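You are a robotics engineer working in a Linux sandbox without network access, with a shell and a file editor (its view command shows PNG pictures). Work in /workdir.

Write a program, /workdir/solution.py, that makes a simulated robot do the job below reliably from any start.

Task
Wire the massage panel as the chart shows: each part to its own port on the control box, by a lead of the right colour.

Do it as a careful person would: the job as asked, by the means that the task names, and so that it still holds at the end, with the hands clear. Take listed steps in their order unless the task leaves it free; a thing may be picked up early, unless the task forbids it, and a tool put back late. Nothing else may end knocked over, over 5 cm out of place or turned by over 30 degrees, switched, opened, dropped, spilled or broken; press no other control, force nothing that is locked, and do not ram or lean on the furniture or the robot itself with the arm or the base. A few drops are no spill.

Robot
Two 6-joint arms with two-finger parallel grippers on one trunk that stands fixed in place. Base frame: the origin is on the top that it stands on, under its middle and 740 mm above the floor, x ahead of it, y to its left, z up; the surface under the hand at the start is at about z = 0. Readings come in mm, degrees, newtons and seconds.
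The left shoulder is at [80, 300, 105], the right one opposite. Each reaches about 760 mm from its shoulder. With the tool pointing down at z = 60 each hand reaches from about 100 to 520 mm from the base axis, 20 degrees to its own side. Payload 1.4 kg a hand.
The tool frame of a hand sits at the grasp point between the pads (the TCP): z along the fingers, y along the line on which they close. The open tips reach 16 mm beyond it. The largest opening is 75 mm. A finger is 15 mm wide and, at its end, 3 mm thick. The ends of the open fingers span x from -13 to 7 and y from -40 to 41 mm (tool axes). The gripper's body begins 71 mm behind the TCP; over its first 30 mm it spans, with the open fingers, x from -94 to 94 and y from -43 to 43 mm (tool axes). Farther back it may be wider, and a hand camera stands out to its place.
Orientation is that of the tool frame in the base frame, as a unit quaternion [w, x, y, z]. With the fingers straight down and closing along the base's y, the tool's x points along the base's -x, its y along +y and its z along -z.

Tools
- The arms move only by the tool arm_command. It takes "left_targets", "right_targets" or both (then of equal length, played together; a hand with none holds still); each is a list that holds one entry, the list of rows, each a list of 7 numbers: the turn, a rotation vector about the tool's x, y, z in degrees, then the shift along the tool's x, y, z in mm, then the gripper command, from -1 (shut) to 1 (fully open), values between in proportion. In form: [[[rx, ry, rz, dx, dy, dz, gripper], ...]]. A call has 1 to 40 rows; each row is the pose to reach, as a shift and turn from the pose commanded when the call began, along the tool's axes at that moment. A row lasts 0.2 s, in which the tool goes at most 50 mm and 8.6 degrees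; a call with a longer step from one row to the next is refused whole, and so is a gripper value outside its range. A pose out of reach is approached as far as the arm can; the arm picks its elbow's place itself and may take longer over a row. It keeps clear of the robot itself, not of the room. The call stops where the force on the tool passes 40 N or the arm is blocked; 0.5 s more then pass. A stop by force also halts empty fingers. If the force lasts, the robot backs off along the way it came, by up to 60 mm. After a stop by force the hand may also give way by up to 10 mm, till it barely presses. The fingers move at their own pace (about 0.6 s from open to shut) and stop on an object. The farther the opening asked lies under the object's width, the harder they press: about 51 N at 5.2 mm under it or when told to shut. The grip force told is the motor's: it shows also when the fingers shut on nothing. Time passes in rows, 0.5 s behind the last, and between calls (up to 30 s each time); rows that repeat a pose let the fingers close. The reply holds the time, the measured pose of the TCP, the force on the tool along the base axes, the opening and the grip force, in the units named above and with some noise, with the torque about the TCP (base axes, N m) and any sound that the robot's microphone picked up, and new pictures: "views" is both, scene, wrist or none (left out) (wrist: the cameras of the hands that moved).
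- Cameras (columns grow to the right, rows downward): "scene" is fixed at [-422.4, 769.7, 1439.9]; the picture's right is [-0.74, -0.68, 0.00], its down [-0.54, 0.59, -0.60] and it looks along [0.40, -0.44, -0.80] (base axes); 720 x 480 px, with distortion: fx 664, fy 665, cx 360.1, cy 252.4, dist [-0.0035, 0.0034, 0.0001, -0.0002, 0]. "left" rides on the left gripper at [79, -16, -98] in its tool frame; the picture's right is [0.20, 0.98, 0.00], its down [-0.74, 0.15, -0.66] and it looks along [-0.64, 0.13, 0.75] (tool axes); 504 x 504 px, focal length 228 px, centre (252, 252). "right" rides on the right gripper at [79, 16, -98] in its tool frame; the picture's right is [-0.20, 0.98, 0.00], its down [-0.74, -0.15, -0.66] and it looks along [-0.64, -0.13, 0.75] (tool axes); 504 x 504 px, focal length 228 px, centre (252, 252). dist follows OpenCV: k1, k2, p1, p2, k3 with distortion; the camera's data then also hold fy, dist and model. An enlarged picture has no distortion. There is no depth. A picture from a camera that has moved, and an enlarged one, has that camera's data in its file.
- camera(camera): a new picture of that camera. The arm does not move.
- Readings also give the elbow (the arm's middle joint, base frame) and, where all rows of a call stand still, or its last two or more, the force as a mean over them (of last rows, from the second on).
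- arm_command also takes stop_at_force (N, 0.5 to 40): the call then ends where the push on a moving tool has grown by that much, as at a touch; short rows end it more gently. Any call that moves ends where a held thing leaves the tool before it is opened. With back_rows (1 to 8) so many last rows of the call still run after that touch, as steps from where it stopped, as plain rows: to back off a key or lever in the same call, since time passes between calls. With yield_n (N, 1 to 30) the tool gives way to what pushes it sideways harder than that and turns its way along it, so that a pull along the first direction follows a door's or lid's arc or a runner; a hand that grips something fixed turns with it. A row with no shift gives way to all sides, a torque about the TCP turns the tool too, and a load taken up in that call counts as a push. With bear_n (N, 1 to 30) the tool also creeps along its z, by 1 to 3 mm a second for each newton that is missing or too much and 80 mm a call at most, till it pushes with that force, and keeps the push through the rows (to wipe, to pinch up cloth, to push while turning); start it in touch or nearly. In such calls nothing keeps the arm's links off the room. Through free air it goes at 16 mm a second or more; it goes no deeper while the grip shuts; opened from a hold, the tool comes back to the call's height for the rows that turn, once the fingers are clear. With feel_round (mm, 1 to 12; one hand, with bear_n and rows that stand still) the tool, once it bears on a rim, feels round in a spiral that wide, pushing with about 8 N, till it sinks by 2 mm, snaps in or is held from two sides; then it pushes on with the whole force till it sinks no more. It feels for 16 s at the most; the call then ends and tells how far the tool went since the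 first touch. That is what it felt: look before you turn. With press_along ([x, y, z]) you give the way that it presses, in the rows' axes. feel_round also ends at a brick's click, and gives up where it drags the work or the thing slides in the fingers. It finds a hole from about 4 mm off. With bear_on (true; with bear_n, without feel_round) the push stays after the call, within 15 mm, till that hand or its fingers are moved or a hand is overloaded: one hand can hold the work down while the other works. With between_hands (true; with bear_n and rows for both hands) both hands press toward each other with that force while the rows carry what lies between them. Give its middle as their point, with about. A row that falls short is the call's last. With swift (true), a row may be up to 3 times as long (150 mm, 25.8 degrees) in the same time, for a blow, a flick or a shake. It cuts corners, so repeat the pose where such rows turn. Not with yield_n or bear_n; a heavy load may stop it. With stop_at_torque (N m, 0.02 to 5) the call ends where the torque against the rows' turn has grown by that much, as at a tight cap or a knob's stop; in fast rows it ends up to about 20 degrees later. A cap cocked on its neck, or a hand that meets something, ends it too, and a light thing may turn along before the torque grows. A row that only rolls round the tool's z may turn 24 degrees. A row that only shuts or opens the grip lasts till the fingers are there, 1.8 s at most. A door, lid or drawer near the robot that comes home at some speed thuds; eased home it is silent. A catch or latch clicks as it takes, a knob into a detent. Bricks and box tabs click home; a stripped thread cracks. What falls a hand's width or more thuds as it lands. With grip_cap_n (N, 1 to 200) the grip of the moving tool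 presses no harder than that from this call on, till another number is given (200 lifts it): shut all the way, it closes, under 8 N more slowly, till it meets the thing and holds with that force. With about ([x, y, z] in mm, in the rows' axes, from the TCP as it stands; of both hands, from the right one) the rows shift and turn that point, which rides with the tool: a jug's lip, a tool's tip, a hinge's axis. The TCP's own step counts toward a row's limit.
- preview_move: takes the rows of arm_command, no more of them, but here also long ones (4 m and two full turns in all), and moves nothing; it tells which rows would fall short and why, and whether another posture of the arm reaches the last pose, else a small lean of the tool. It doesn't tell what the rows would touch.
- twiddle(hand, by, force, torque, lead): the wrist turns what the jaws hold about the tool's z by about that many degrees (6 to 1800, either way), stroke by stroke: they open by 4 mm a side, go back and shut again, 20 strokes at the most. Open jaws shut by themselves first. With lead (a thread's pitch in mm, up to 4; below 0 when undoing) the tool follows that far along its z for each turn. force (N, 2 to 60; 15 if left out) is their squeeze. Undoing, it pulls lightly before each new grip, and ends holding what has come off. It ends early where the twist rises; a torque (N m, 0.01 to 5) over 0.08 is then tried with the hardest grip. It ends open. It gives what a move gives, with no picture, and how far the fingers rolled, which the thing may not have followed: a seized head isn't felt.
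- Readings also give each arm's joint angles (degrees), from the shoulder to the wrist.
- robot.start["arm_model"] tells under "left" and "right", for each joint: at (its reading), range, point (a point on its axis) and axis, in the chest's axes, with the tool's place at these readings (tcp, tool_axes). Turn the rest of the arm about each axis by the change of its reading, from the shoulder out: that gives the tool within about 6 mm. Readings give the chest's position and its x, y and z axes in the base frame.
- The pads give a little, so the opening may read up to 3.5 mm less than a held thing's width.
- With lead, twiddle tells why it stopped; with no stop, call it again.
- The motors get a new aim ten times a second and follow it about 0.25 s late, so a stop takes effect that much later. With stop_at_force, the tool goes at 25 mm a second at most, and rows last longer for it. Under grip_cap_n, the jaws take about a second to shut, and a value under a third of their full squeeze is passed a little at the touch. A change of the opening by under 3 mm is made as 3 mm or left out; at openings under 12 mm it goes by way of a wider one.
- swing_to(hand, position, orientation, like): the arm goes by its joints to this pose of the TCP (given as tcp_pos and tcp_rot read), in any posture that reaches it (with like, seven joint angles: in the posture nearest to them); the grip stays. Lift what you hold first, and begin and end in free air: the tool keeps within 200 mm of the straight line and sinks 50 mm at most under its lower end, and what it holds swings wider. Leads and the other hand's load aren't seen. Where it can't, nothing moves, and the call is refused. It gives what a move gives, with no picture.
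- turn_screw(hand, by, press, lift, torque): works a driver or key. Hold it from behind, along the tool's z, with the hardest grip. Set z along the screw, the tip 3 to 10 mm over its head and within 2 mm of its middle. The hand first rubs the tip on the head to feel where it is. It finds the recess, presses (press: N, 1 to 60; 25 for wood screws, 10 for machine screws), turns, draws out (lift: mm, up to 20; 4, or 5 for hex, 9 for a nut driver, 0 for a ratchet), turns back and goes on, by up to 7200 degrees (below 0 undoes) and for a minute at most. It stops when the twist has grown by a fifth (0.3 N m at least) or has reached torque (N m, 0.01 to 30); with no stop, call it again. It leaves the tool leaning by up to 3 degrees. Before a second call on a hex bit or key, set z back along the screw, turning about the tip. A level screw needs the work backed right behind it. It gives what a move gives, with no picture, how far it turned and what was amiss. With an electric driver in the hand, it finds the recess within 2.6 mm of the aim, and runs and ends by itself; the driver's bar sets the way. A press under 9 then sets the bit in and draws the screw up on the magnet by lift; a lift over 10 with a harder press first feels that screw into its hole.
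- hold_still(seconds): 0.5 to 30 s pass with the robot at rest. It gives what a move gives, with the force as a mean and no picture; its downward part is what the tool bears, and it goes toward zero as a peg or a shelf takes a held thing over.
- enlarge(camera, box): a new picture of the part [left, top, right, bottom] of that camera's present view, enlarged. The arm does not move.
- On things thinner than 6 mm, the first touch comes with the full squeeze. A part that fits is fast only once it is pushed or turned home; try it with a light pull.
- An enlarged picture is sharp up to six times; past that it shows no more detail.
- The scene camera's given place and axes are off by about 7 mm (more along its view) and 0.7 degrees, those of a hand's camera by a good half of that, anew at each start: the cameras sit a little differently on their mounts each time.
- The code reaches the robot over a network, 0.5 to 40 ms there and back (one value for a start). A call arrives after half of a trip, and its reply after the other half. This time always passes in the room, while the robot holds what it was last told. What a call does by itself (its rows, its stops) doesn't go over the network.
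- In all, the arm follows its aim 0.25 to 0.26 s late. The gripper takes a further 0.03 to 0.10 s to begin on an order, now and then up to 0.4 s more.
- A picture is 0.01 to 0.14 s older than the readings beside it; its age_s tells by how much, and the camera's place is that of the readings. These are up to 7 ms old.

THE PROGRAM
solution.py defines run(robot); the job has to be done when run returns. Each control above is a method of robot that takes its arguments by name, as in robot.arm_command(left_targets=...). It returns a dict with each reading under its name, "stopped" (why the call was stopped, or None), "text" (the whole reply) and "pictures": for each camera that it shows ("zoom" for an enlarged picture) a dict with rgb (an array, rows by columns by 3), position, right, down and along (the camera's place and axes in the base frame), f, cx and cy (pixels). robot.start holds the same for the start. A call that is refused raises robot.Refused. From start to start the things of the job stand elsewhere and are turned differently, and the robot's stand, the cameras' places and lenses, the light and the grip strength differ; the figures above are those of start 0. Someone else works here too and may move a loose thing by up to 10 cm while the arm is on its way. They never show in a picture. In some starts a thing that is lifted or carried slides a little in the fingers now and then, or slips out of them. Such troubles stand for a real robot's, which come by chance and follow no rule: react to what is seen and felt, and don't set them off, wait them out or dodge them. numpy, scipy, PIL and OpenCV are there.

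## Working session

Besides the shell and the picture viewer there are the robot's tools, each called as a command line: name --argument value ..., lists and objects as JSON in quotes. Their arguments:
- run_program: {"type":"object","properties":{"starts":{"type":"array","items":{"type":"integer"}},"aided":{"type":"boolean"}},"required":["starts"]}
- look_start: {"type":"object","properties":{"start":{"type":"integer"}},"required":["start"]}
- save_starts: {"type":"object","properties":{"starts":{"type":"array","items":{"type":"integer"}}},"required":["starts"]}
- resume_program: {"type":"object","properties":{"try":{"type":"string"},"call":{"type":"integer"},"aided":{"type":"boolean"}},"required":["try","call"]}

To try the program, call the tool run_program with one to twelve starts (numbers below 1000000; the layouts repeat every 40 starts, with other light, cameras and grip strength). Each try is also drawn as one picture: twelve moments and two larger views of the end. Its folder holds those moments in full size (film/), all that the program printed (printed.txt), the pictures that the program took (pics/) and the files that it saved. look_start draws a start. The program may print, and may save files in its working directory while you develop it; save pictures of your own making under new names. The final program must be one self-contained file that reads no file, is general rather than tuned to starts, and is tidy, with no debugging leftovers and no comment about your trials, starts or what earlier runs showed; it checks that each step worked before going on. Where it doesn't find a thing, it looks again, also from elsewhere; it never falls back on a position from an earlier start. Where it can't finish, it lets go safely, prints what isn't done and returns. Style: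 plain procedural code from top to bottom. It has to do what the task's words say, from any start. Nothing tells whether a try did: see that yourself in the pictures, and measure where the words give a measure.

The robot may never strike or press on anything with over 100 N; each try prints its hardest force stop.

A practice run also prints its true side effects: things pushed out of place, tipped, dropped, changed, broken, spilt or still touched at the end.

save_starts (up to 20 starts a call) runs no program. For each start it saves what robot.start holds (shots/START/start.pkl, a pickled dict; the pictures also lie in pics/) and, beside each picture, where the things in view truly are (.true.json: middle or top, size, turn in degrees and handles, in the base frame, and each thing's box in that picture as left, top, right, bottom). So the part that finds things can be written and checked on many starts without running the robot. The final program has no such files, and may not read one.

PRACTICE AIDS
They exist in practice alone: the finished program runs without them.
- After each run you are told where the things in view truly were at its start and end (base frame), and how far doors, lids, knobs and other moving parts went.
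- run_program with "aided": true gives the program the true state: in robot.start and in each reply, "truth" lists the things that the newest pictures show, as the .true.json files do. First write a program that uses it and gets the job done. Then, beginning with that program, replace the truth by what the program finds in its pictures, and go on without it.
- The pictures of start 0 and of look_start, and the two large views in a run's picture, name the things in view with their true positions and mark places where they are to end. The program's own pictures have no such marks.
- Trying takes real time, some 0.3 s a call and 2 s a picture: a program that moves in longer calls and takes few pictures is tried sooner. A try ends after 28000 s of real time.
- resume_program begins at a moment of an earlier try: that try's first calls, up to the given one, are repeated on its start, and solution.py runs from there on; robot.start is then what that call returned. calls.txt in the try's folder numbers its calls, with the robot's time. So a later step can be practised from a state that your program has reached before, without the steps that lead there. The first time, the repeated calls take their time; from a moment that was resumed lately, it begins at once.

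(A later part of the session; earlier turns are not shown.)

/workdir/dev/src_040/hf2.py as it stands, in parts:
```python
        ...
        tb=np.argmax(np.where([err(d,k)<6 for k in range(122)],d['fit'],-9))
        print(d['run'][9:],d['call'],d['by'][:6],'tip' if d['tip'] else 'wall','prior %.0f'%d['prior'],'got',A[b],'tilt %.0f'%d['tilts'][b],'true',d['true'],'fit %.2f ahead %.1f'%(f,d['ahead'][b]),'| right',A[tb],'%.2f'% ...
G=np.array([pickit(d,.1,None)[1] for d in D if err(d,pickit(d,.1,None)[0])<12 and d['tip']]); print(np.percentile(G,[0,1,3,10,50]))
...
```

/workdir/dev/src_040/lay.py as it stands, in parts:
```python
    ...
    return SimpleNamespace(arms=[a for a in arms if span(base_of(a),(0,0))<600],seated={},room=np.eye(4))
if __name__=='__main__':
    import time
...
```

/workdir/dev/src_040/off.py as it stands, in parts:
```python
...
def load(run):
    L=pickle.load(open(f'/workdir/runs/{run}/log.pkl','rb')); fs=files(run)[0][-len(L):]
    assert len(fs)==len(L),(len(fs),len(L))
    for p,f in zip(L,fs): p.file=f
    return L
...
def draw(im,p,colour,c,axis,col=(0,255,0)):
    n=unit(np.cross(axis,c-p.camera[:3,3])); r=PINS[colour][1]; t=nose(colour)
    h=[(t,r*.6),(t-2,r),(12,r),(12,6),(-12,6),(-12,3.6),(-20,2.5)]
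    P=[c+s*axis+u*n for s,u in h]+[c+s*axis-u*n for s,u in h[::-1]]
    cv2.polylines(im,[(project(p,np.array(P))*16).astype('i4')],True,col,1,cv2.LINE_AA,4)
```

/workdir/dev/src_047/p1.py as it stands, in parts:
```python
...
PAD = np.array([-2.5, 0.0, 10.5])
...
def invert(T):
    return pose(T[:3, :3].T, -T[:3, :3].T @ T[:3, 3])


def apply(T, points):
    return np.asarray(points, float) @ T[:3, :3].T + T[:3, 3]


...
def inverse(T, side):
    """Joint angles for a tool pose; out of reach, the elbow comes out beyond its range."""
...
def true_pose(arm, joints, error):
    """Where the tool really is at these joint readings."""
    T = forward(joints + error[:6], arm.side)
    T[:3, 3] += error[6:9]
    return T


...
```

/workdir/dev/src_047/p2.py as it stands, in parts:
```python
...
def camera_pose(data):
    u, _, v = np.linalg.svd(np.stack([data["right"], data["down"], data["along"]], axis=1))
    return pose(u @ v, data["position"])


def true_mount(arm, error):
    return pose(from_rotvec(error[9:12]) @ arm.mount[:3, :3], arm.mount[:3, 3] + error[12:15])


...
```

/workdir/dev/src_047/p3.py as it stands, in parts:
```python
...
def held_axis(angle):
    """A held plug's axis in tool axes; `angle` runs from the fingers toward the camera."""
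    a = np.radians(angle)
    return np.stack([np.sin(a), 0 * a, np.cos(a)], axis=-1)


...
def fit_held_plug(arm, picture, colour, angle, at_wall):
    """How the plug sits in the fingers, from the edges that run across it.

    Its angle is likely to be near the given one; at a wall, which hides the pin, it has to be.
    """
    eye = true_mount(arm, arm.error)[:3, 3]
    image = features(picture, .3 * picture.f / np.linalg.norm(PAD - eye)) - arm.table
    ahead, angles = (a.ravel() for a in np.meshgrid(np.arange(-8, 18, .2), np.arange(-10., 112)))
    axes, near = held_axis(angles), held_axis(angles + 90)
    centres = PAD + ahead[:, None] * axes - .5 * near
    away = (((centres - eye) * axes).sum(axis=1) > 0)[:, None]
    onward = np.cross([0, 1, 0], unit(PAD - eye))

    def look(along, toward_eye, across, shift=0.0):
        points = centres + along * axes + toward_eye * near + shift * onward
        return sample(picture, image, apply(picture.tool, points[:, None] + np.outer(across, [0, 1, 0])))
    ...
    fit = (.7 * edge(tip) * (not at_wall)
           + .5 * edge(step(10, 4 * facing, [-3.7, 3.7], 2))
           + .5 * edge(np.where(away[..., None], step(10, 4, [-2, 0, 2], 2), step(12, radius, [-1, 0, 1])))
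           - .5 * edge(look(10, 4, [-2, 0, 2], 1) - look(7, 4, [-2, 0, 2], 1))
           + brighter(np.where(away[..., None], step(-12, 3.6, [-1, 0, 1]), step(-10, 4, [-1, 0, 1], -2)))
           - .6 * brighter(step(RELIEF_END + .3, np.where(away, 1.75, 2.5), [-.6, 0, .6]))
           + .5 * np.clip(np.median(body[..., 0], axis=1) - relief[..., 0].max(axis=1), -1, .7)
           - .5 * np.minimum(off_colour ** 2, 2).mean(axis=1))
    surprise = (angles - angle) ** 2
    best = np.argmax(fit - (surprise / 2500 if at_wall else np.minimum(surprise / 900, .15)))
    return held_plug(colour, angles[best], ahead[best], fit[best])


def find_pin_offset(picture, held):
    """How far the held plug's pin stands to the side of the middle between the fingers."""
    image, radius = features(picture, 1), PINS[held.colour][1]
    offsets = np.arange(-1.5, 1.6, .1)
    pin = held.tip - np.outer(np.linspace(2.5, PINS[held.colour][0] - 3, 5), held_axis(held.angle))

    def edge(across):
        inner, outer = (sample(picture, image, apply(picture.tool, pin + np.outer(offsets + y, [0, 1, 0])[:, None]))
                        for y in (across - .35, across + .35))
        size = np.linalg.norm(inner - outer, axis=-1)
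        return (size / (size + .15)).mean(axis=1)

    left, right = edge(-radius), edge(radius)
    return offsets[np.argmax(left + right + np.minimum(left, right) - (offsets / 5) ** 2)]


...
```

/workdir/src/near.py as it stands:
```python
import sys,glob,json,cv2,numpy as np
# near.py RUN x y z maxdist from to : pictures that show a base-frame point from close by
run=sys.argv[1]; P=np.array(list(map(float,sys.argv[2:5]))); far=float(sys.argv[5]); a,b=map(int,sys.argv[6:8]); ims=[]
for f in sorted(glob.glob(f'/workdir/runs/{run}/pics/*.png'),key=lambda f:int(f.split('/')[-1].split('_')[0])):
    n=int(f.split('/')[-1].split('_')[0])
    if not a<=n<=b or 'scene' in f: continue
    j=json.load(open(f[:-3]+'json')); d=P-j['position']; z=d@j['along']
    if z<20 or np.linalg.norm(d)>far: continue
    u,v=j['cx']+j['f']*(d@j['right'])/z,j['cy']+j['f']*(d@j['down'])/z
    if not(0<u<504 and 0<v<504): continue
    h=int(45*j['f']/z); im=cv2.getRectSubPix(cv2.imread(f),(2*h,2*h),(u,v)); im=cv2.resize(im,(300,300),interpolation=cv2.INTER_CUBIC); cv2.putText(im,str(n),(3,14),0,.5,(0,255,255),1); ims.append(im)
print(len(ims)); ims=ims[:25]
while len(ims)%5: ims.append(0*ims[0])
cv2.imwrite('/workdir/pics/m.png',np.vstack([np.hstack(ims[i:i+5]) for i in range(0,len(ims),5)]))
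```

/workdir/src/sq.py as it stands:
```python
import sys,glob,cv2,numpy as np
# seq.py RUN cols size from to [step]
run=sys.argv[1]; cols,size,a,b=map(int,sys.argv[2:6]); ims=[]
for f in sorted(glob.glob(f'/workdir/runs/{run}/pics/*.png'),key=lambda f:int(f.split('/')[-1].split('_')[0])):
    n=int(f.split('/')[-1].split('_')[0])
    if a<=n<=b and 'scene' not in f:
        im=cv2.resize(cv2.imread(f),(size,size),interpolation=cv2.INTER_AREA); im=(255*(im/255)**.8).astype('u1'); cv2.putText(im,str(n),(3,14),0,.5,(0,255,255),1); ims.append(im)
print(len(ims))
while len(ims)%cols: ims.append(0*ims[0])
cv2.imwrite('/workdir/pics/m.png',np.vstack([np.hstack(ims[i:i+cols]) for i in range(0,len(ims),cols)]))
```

View /workdir/pics/m.png

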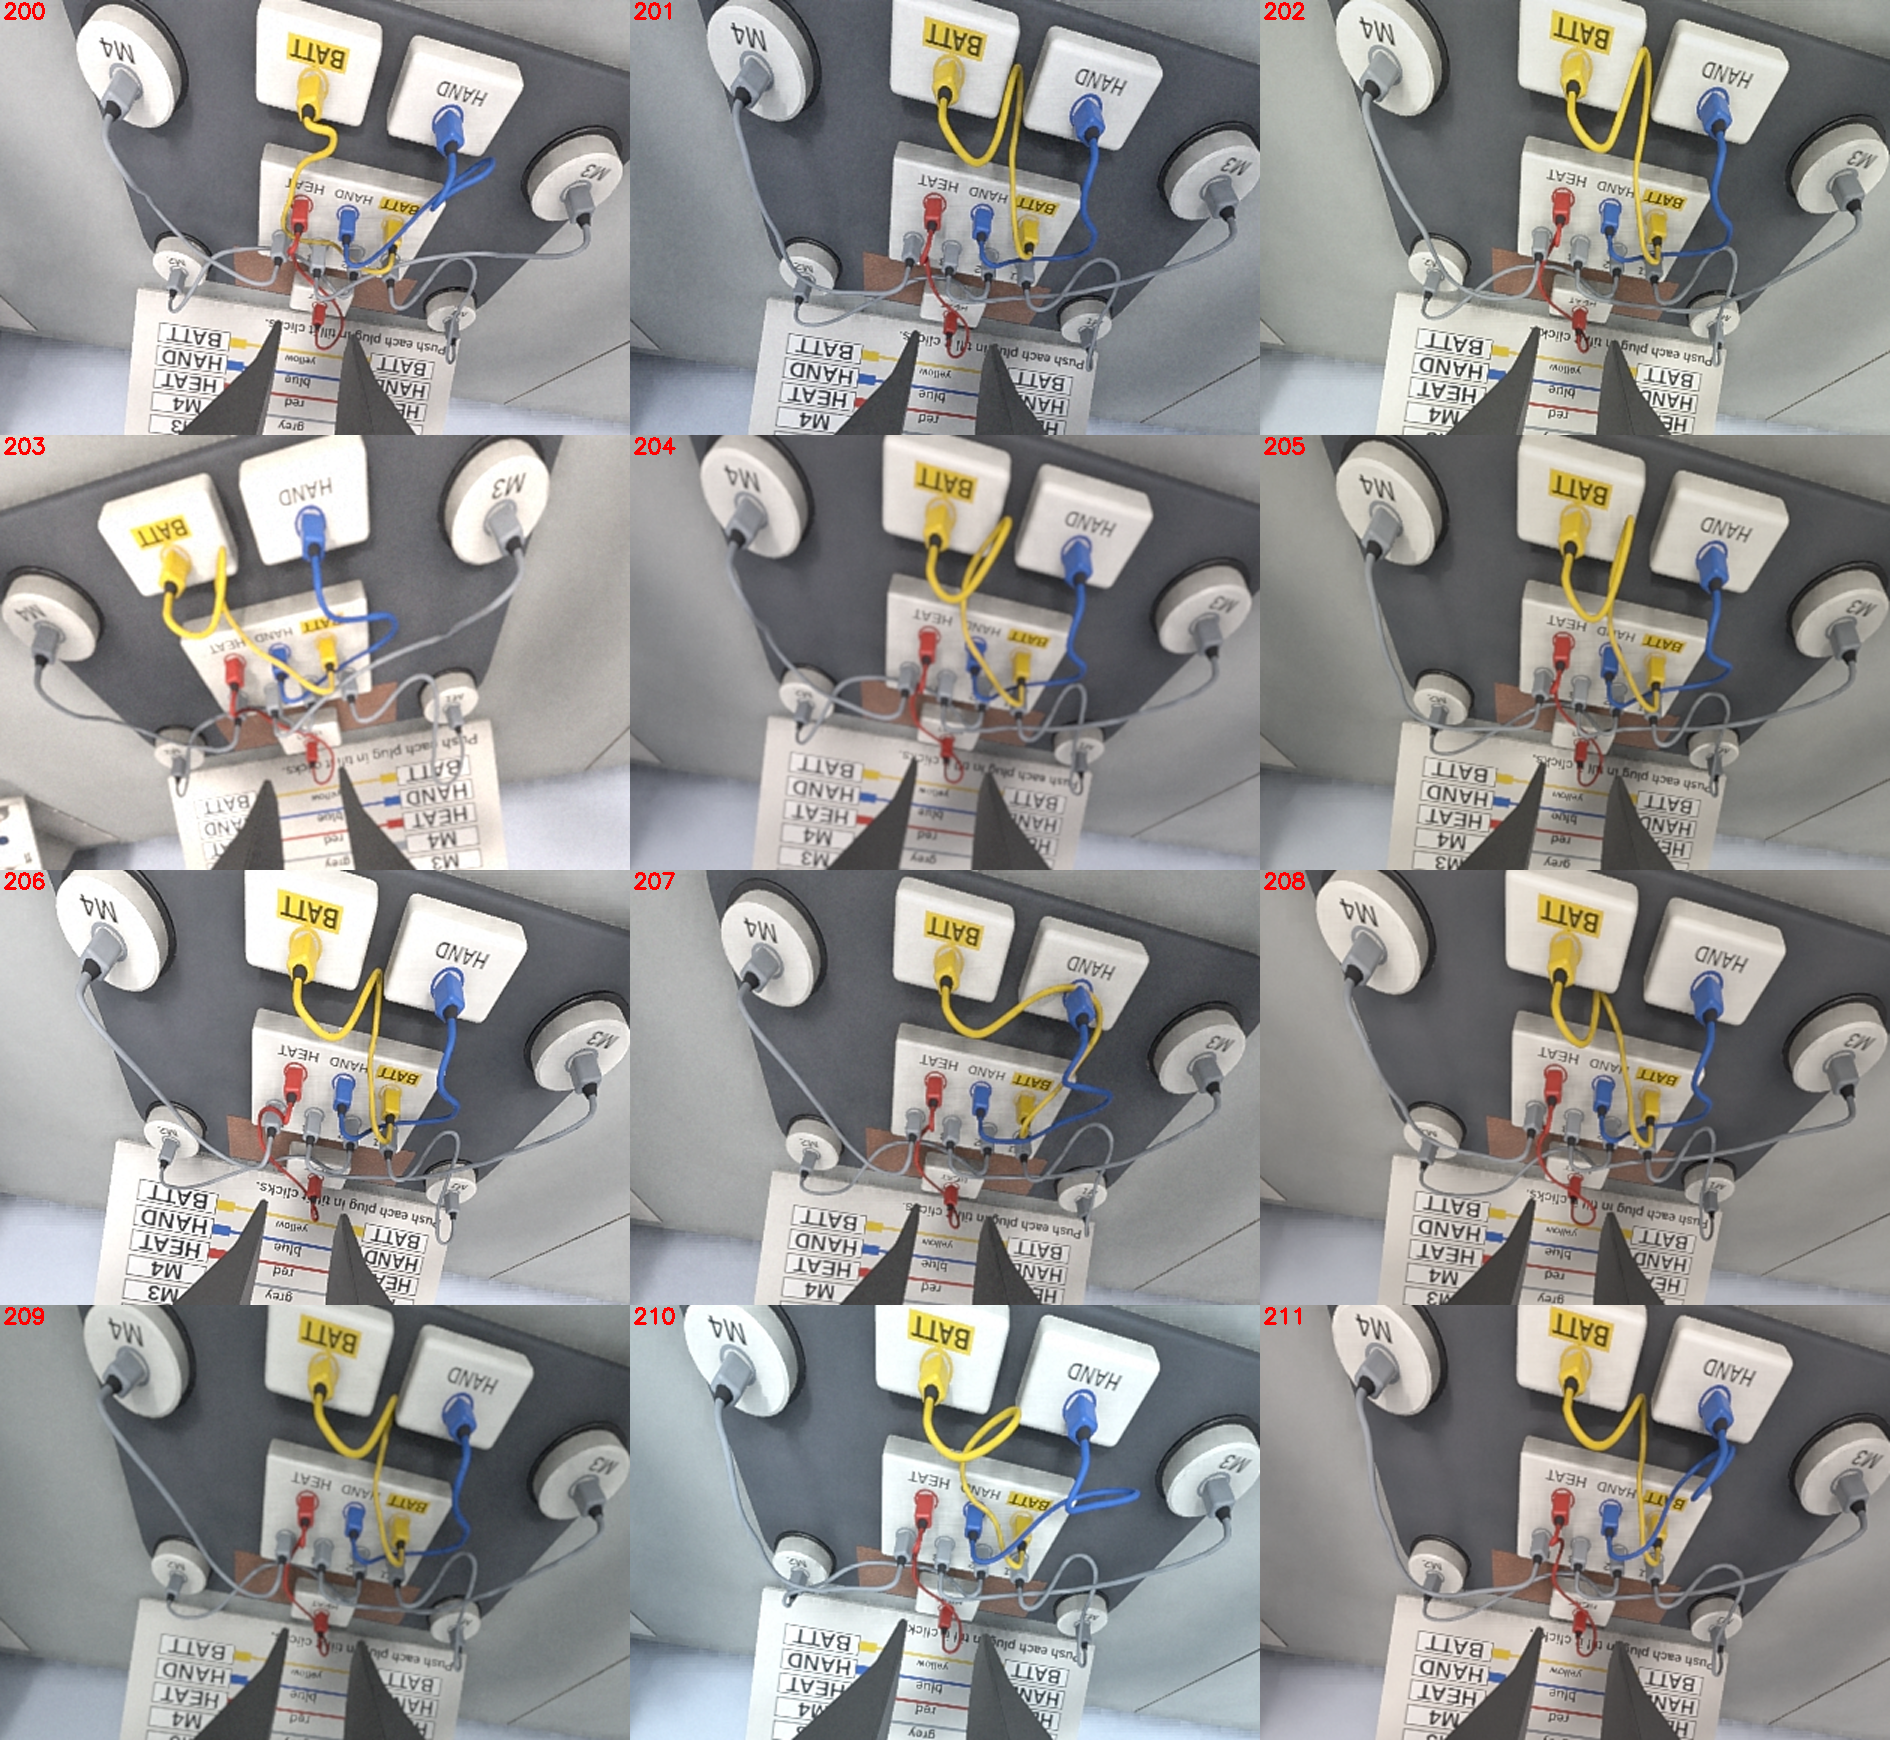

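```bash
cd /workdir/src; python3 sq.py 047_start207 8 200 108 300; cp ../pics/m.png ../pics/m1.png; python3 near.py 047_start207 315 108 42 260 380 1100; cp ../pics/m.png ../pics/m2.png;  python3 sq.py 047_start202 6 260 104 150
```

```text
40
7
8
```

View /workdir/pics/m1.png

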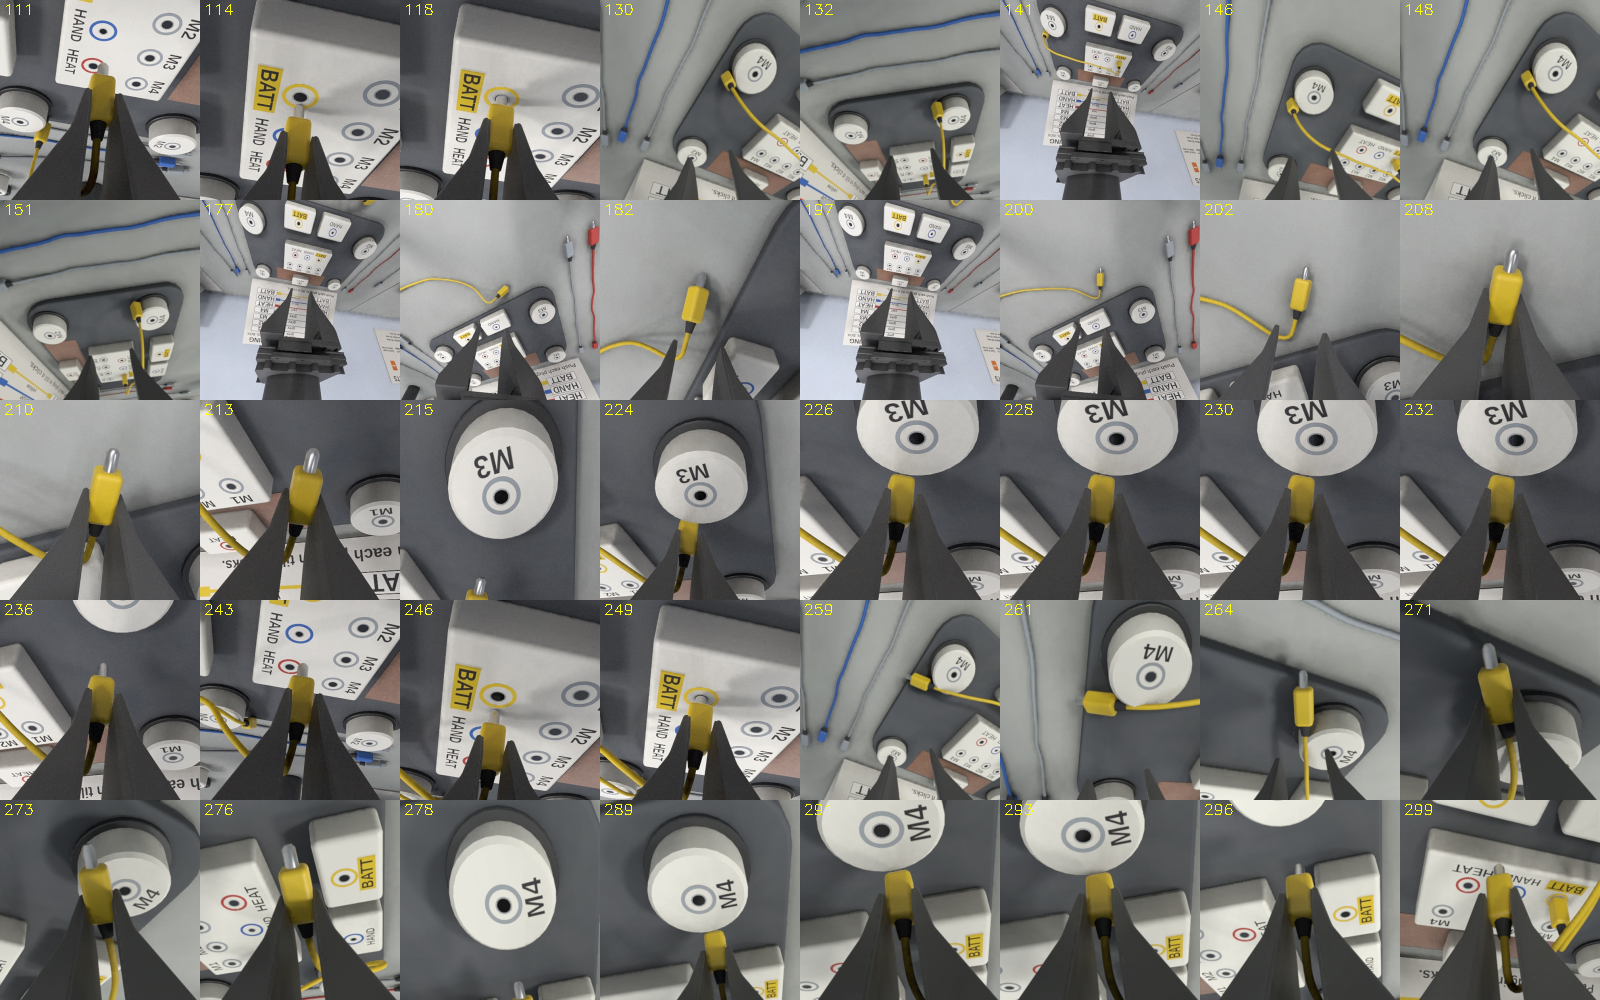

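View /workdir/pics/m2.png

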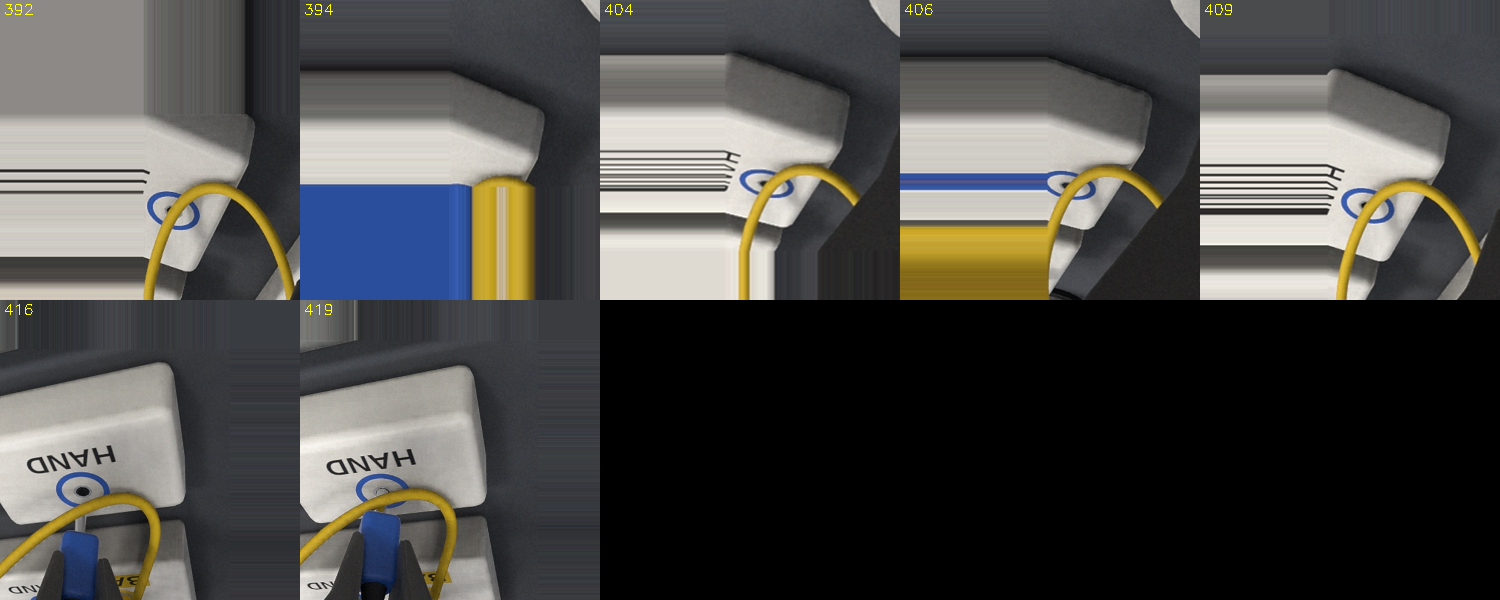

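View /workdir/pics/m.png

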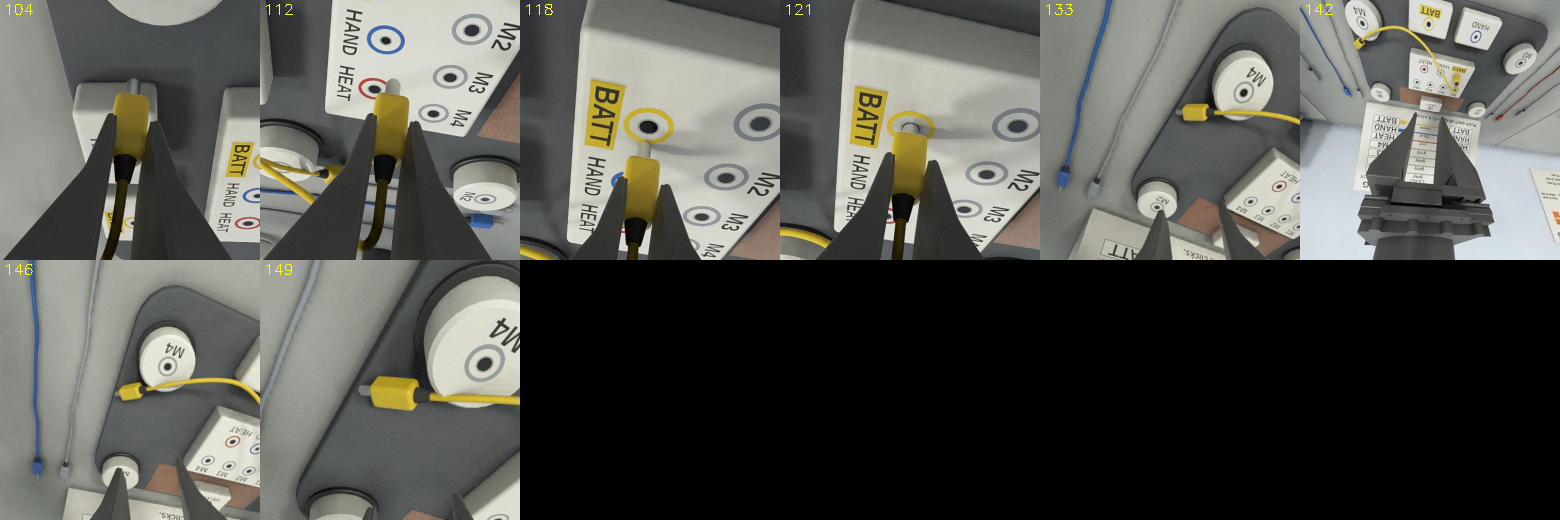

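```bash
cd /workdir/src; python3 - <<'E'
import glob,cv2,numpy as np,json
rows=[]
for run in ('047_start207','047_start202'):
    P=np.array([315,108,46.]); c=[]
    for f in glob.glob(f'/workdir/runs/{run}/pics/*.png'):
        n=int(f.split('/')[-1].split('_')[0])
        if n<(425 if '207' in run else 300) or 'scene' in f: continue
        j=json.load(open(f[:-3]+'json')); d=P-j['position']; z=d@j['along']
        if z<20: continue
        u,v=j['cx']+j['f']*(d@j['right'])/z,j['cy']+j['f']*(d@j['down'])/z
        if 25<u<480 and 25<v<480 and (abs(u-252)>110 or v<250): c.append((j['f']/np.linalg.norm(d),n,f,u,v,j['f']/z))
    ims=[]
    for _,n,f,u,v,k in sorted(c,reverse=True)[:5]:
        h=int(38*k); im=cv2.resize(cv2.getRectSubPix(cv2.imread(f),(2*h,2*h),(u,v)),(320,320),interpolation=cv2.INTER_CUBIC); cv2.putText(im,f'{run[9:]} {n}',(3,14),0,.5,(0,0,255),1); ims.append(im)
    rows.append(np.hstack(ims))
cv2.imwrite('/workdir/pics/m.png',np.vstack(rows))
E
```

```text
(no output)
```

View /workdir/pics/m.png

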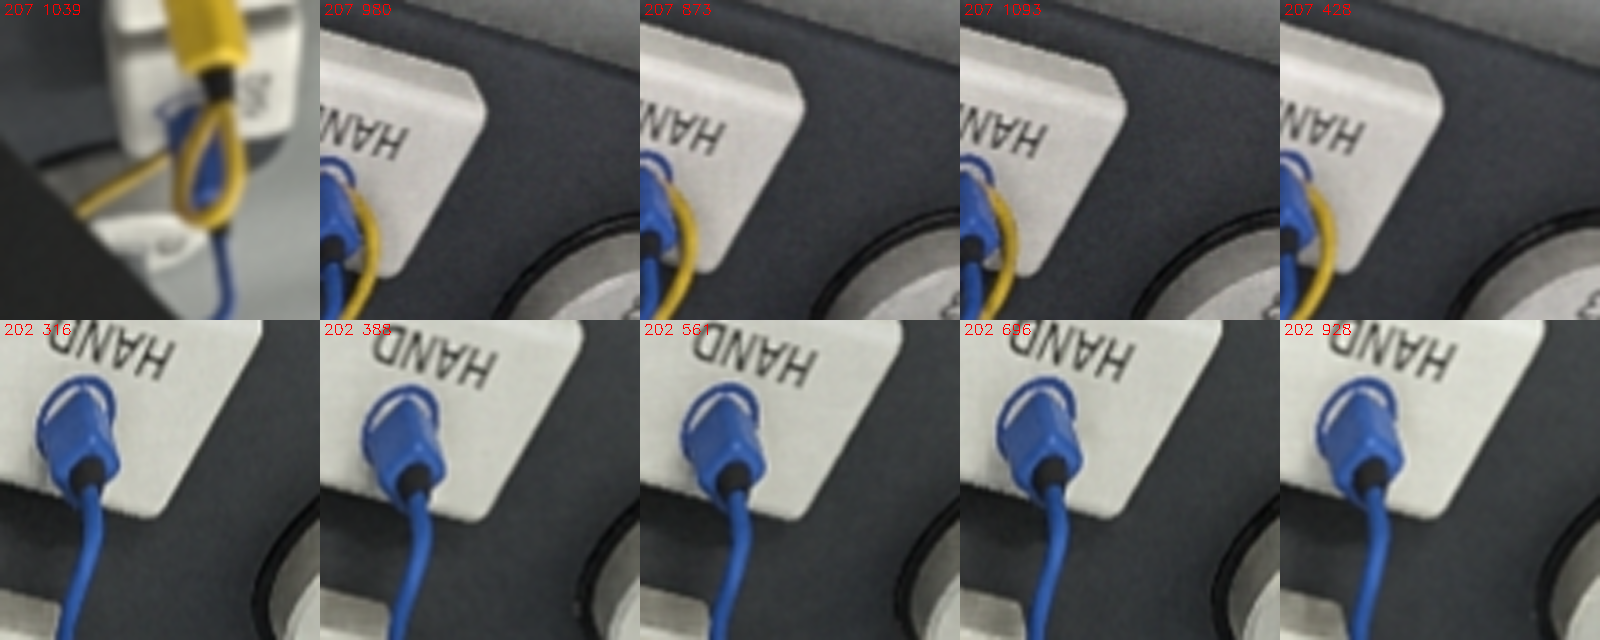

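```bash
cd /workdir/src && UPTO=BATT ./mk 0 && cat hf.py
```

```text
exec(open('/workdir/src/off.py').read())
src=open('/workdir/src/p3.py').read(); i=src.index('def fit_held_plug'); j=src.index('def holding')
body=src[i:j]; body=body[:body.index('    best = np.argmax')]+'    return fit.reshape(122,-1)\n'
exec(body.replace('def fit_held_plug','def held_map'))
out=[]
for run in sys.argv[2:]:
    for p in load(run):
        if not hasattr(p,'held'): continue
        c=apply(p.tool,p.held[2]); base=np.array([*{2:(416,68),6:(416,68),3:(416,-3),19:(381,386)}.get(int(run.split('start')[1]),(381,33)),0])
        T=[t for t in p.truth if np.linalg.norm(t['centre']-base-c)<18 and t['name'].startswith(p.held[0])]
        if not T: continue
        px(p); tip=p.args[1] if len(p.args)>1 else True
        M=held_map(fake(p),p,p.held[0],p.held[1],p.args[0],tip); M2=M if tip else held_map(fake(p),p,p.held[0],p.held[1],p.args[0],True)
        tilts=np.degrees(np.arccos(-(held_axis(np.arange(-10.,112))@p.tool[:3,:3].T)[:,2]))
        out.append(dict(run=run,call=p.call,by=p.by,tip=tip,prior=p.held[1],doubt=p.args[0],old=p.held[3],fit=M.max(1),ahead=M.argmax(1)*.2-8,fit2=M2.max(1),tilts=tilts,true=T[0]['tilt'],gap=p.gap))
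pickle.dump(out,open(sys.argv[1],'wb')); print(len(out))
```

run_program --starts '[200]' --aided true

```text
start 200: the program ran to its end; ended at 74 s after 47 calls; force stops 0; side effects: none; picture: runs/048_start200/film.png
truly, at the start (base frame, mm): grey lead middle [356.0, 253.0, 3.0]; grey plug middle [212.0, 253.0, 6.0], turned -90.0 degrees; grey plug middle [500.0, 253.0, 6.0], turned -90.0 degrees; grey lead middle [356.0, -187.0, 3.0]; grey plug middle [212.0, -187.0, 6.0], turned -90.0 degrees; grey plug middle [500.0, -187.0, 6.0], turned -90.0 degrees; grey lead middle [319.0, 356.0, 3.0]; grey plug middle [177.0, 330.0, 6.0], turned -80.0 degrees; grey plug middle [460.0, 381.0, 6.0], turned -80.0 degrees; grey lead middle [302.0, -302.0, 3.0]; grey plug middle [159.0, -296.0, 6.0], turned -92.0 degrees; grey plug middle [446.0, -308.0, 6.0], turned -92.0 degrees; red lead middle [356.0, 291.0, 3.0]; red plug middle [212.0, 291.0, 6.0], turned -90.0 degrees; red plug middle [500.0, 291.0, 6.0], turned -90.0 degrees; blue lead middle [382.0, -230.0, 3.0]
truly, at the end (base frame, mm): grey lead middle [356.0, 253.0, 3.0]; grey plug middle [212.0, 253.0, 6.0], turned -90.0 degrees; grey plug middle [500.0, 253.0, 6.0], turned -90.0 degrees; grey lead middle [356.0, -187.0, 3.0]; grey plug middle [212.0, -187.0, 6.0], turned -90.0 degrees; grey plug middle [500.0, -187.0, 6.0], turned -90.0 degrees; grey lead middle [319.0, 356.0, 3.0]; grey plug middle [177.0, 330.0, 6.0], turned -80.0 degrees; grey plug middle [460.0, 381.0, 6.0], turned -80.0 degrees; grey lead middle [302.0, -302.0, 3.0]; grey plug middle [159.0, -296.0, 6.0], turned -92.0 degrees; grey plug middle [446.0, -308.0, 6.0], turned -92.0 degrees; red lead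 middle [356.0, 291.0, 3.0]; red plug middle [212.0, 291.0, 6.0], turned -90.0 degrees; red plug middle [500.0, 291.0, 6.0], turned -90.0 degrees; blue lead middle [382.0, -230.0, 3.0]
enough
```

```bash
cd /workdir/src && cp ../dev/final_047.py ../solution.py && ls -d ../runs/048* && ls ../runs/048*/*.pkl
```

```text
../runs/048_start200
../runs/048_start200/job47.pkl
../runs/048_start200/log.pkl
```

```bash
cd /workdir/src && cat > q13.py <<'E'
exec(open('/workdir/src/off.py').read())
import json
src=open('/workdir/src/p3.py').read(); i=src.index('def fit_held_plug'); j=src.index('def find_pin_offset')
body=src[i:j]; body=body[:body.index('    surprise =')]+'    return fit.reshape(-1,130)\n'
exec(body.replace('def fit_held_plug','def held_map').replace('np.arange(-10., 112)','np.arange(-10., 141)'))
job=pickle.load(open('/workdir/runs/048_start200/job47.pkl','rb')); arm=job.arms[0]
def pic(n):
    f=glob.glob(f'/workdir/runs/047_start200/pics/{n:03d}_*.png')[0]; d=json.load(open(f[:-3]+'json'))
    q=inverse(camera_pose(d)@invert(arm.mount),1); T=true_pose(arm,q,arm.error)
    return SimpleNamespace(rgb=cv2.imread(f)[...,::-1].astype('f4'),f=d['f'],centre=np.array([d['cx'],d['cy']])-.5,tool=T,camera=T@true_mount(arm,arm.error))
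if __name__=='__main__':
  ims=[]
  for n in (99,107,161,168,185,189,192,194,196,198,212,227,246,260):
    p=pic(n); M=held_map(arm,p,'yellow',0,False); F=M.max(1); A=np.arange(-10,141)
    def b(lo,hi):
        k=np.argmax(np.where((A>=lo)&(A<hi),F,-9)); return f'{A[k]:4d} {M[k].argmax()*.2-8:5.1f} {F[k]:.2f} |'
    print(n,'tilt %.0f'%-np.degrees(np.arcsin(p.tool[2,0])),b(-10,60),b(60,112),b(112,141))
    im=np.ascontiguousarray(p.rgb[...,::-1].astype('u1'))
    for lo,hi,col in ((-10,60,(0,255,0)),(100,141,(255,0,255))):
        k=np.argmax(np.where((A>=lo)&(A<hi),F,-9)); draw(im,p,'yellow',apply(p.tool,PAD+(M[k].argmax()*.2-8)*held_axis(A[k])),p.tool[:3,:3]@held_axis(A[k]),col)
    if n in (107,168,185,189,192,212): ims.append(im[60:400,100:400])
  cv2.imwrite('/workdir/pics/m.png',np.hstack(ims))
E
python3 q13.py
```

```text
99 tilt 15   18   1.6 2.75 |   98   6.2 1.62 |  119   4.2 1.51 |
107 tilt 20   59   5.4 2.40 |   62   5.4 2.46 |  116   5.4 2.02 |
161 tilt 14   25   5.0 2.71 |   97  10.0 1.56 |  130  14.8 1.21 |
168 tilt 27   21   4.8 2.66 |   99  10.2 1.65 |  115  10.8 1.29 |
185 tilt 28   25   5.4 2.75 |  111  10.0 1.87 |  113  11.0 1.91 |
189 tilt 35    3  13.6 1.55 |   89   4.0 1.87 |  113  11.0 1.95 |
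192 tilt 28    4  12.8 1.63 |  111  10.8 1.44 |  114  10.4 1.64 |
194 tilt 28    3  12.8 1.65 |  108  -5.2 1.30 |  115  10.4 1.73 |
196 tilt 27   -3  16.6 1.49 |  104   5.6 1.07 |  115  10.6 1.27 |
198 tilt 5    1  12.8 1.96 |   82   0.8 1.23 |  112  -4.0 1.19 |
212 tilt 5    0  13.0 1.93 |   60  -8.0 1.18 |  115  10.8 1.09 |
227 tilt 2    1  12.8 1.95 |   92  13.2 0.92 |  115  10.6 1.16 |
246 tilt 2    1  12.8 2.02 |  102  -6.4 1.30 |  114  10.6 1.31 |
260 tilt 2    1  12.8 1.97 |   92  13.2 0.88 |  114  10.4 1.27 |
```

View /workdir/pics/m.png

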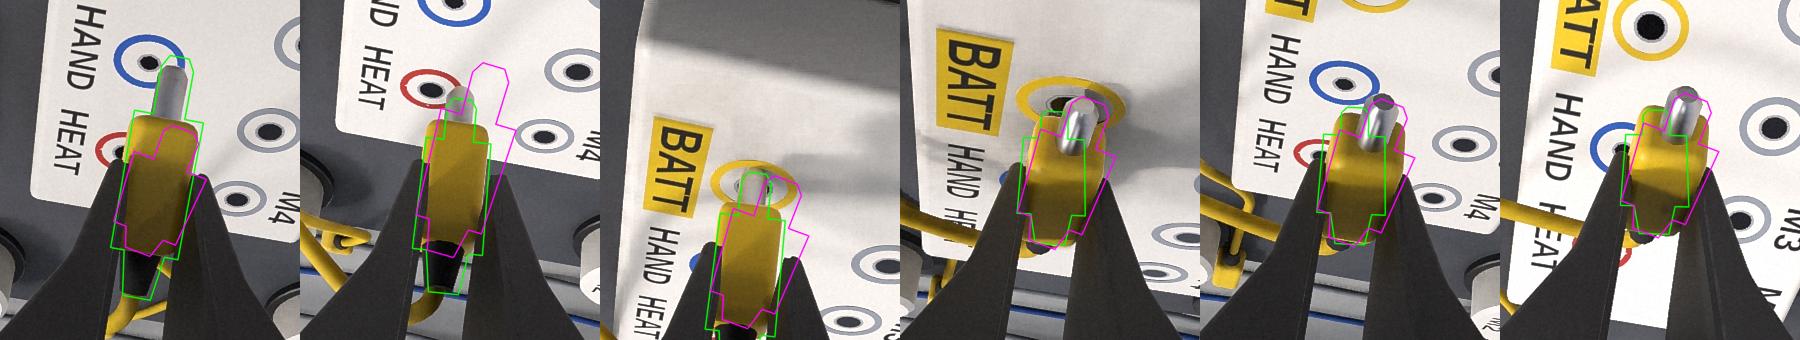

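```bash
cd /workdir/src && cat > q14.py <<'E'
import glob,re,numpy as np,collections
D=collections.defaultdict(list); AH=[]
for f in sorted(glob.glob('/workdir/runs/03[6-9]_*/notes.txt')+glob.glob('/workdir/runs/041_*/notes.txt')):
    L=open(f).read().split('\n'); idx=[i for i,l in enumerate(L) if '=====' in l]+[len(L)]; prev=None
    for a,b in zip(idx,idx[1:]):
        h=L[a].split()[2:4]; seg=L[a:b]
        pk=[re.search(r'centre=\((\S+) (\S+) (\S+)\) azimuth=(\S+) pitch=(\S+)',l) for l in seg if ' pick ' in l or ' free ' in l]; pk=[p for p in pk if p]
        if h[1]=='0': first=pk and [float(v) for v in pk[-1].groups()]; arm=[l for l in seg if ' fitting {' in l]
        elif prev==[h[0],'0'] and pk and first:
            v=[float(x) for x in pk[-1].groups()]
            D[(h[0],'L' if v[1]>0 else 'R','from '+('L' if first[1]>0 else 'R'))].append((*v,any('TROUBLE' in l for l in seg),f.split('/')[3][1:].replace('_start','/'),re.search(r'azimuth=(\S+)',arm[-1])[1] if arm else ''))
        prev=h
for k,v in sorted(D.items()):
    a=np.array([x[:6] for x in v],float); print(*k,len(v),'x',np.percentile(a[:,0],[5,25,50,75,95]).round(),'y',np.percentile(a[:,1],[5,50,95]).round(),'troubles',int(a[:,5].sum()))
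for x in sorted(D[('BATT','R','from L')],key=lambda x:x[1]): print(*x)
E
python3 q14.py
```

```text
BATT L from L 1 x [-154. -154. -154. -154. -154.] y [184. 184. 184.] troubles 0
BATT L from R 10 x [-197. -192.  -44.  -34.  -25.] y [186. 236. 244.] troubles 0
BATT R from L 48 x [-47. -41. -38. -28. -19.] y [-201. -165. -149.] troubles 1
HAND L from R 58 x [-157.   -1.    4.   12.   19.] y [152. 204. 207.] troubles 0
HEAT R from L 57 x [-23. -12.  -7.  -2.   7.] y [-247. -231. -219.] troubles 8
M1 L from L 51 x [-27. -24. -22. -20. -18.] y [260. 266. 276.] troubles 4
M1 L from R 3 x [-4. -3. -0.  4.  7.] y [233. 235. 240.] troubles 0
M1 R from R 4 x [-23. -23. -21. -19. -17.] y [-191. -187. -186.] troubles 2
M2 R from L 43 x [-27. -15.  -3.  11.  39.] y [-202. -201. -162.] troubles 3
M2 R from R 15 x [-23.  -6.   3.   5.  12.] y [-201. -175. -163.] troubles 0
M3 L from L 6 x [-26. -25. -22. -20. -16.] y [201. 203. 207.] troubles 0
M3 L from R 47 x [-42. -25. -16.  -7.  13.] y [175. 212. 218.] troubles 3
M3 R from L 4 x [-22. -22. -21. -17. -11.] y [-226. -223. -207.] troubles 0
M4 R from L 11 x [-27. -10.  -9.  -5.  -2.] y [-263. -241. -229.] troubles 0
M4 R from R 44 x [-28. -25. -23. -17.  15.] y [-275. -270. -226.] troubles 2
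-16.9 -206.4 6.6 255.3 2.1 False 41/76 90
-40.6 -202.7 7.2 267.5 7.7 False 36/40 90
-37.8 -200.7 7.0 266.7 5.8 False 39/104 90
-32.9 -200.7 6.8 267.1 4.1 False 41/36 90
-62.0 -199.8 13.2 293.4 35.4 False 36/1 90
-33.1 -199.1 8.3 275.1 14.8 False 37/55 90
-55.9 -199.1 8.5 267.8 12.8 False 38/64 90
-32.7 -197.9 8.1 275.1 13.7 False 39/14 90
-47.3 -197.4 8.4 270.8 17.1 False 36/44 90
-39.1 -197.3 8.6 266.0 13.1 False 39/47 90
-46.9 -196.8 9.2 268.5 18.7 False 39/10 90
-27.4 -195.7 7.9 273.9 5.7 False 41/33 90
-15.5 -178.2 16.1 223.0 1.1 False 37/25 90
-28.4 -167.8 15.8 291.2 -1.0 False 39/9 90
-38.8 -166.8 21.8 313.3 27.1 False 38/46 90
-39.0 -166.3 15.3 295.3 0.05 True 38/11 90
-44.3 -166.2 21.2 311.5 26.4 False 41/39 90
-22.3 -165.8 15.9 291.8 -0.06 False 37/6 90
-28.0 -165.4 16.2 297.0 -0.78 False 38/21 90
-27.8 -165.1 16.7 296.7 -1.09 False 36/2 90
-27.0 -165.1 16.5 299.0 -0.43 False 39/45 90
-41.5 -164.7 21.8 313.5 27.4 False 38/7 90
-44.4 -164.7 20.8 309.7 25.3 False 41/110 90
-30.3 -164.6 17.0 295.2 -1.7 False 41/34 90
-29.1 -164.5 16.3 295.9 -1.33 False 41/74 90
-38.4 -164.4 21.6 315.3 27.3 False 39/86 90
-44.6 -164.2 21.3 312.3 27.2 False 41/70 90
-38.1 -163.2 22.0 313.6 29.2 False 37/5 90
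-39.0 -163.2 21.6 312.5 26.9 False 38/12 90
-43.7 -163.0 21.3 313.9 26.4 False 38/28 90
-41.0 -162.4 21.4 310.6 26.9 False 38/67 90
-41.0 -162.0 21.2 316.3 26.1 False 39/48 90
-38.4 -161.9 21.9 317.6 27.0 False 36/13 90
-43.4 -161.9 21.5 314.3 27.7 False 41/30 90
-37.1 -161.1 21.5 315.2 26.5 False 38/8 90
-42.1 -161.1 21.1 314.5 25.6 False 41/37 90
-41.1 -160.8 21.3 314.8 26.3 False 37/27 90
-42.5 -159.5 20.7 316.5 25.9 False 37/3 90
-41.0 -157.3 21.0 320.0 26.2 False 37/15 90
-22.6 -154.8 16.3 302.2 0.49 False 38/42 90
-17.6 -152.6 15.8 305.2 -0.07 False 37/20 90
-26.2 -150.4 15.7 302.4 0.02 False 36/16 90
-24.4 -150.4 15.8 303.5 -0.01 False 36/18 90
-28.9 -150.0 15.6 301.4 -0.18 False 39/16 90
-24.5 -149.9 15.5 303.4 -0.03 False 38/22 90
-28.1 -148.9 15.9 306.4 -0.39 False 41/114 90
-28.3 -148.5 16.0 306.2 -0.49 False 39/13 90
-27.6 -147.4 15.4 302.4 -0.01 False 36/17 90
```

```bash
cd /workdir && cmp solution.py dev/final_047.py && echo same && wc -l solution.py && python3 -c "import ast;ast.parse(open('solution.py').read());print('ok')" && grep -n "open(\|imwrite\|pickle\|truth\|np.save\|np.load" solution.py | head; ls; ls src
```

```text
same
1729 solution.py
ok
__pycache__
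dev
pics
runs
shots
solution.py
src
start0
b.py
c.py
cl.py
cp.py
crop.py
cs.py
dbg.py
ends.py
ev.py
ez.py
final.py
hf.py
hf2.py
hop.py
lay.py
lay2.py
lay3.py
lh.py
lk.py
mk
mot.py
mot2.py
n.sh
near.py
off.py
p1.py
p2.py
p3.py
p4.py
pan.py
piv.py
pk.py
pk2.py
pk3.py
pl.py
pp.py
prev.py
prev2.py
q1.py
q10.py
q11.py
q12.py
q13.py
q14.py
q2.py
q3.py
q4.py
q5.py
q6.py
q7.py
q8.py
q9.py
sq.py
t.py
top.py
tq.py
tr.sh
v.py
w.py
x1.py
x2.py
y.py
z.py
```

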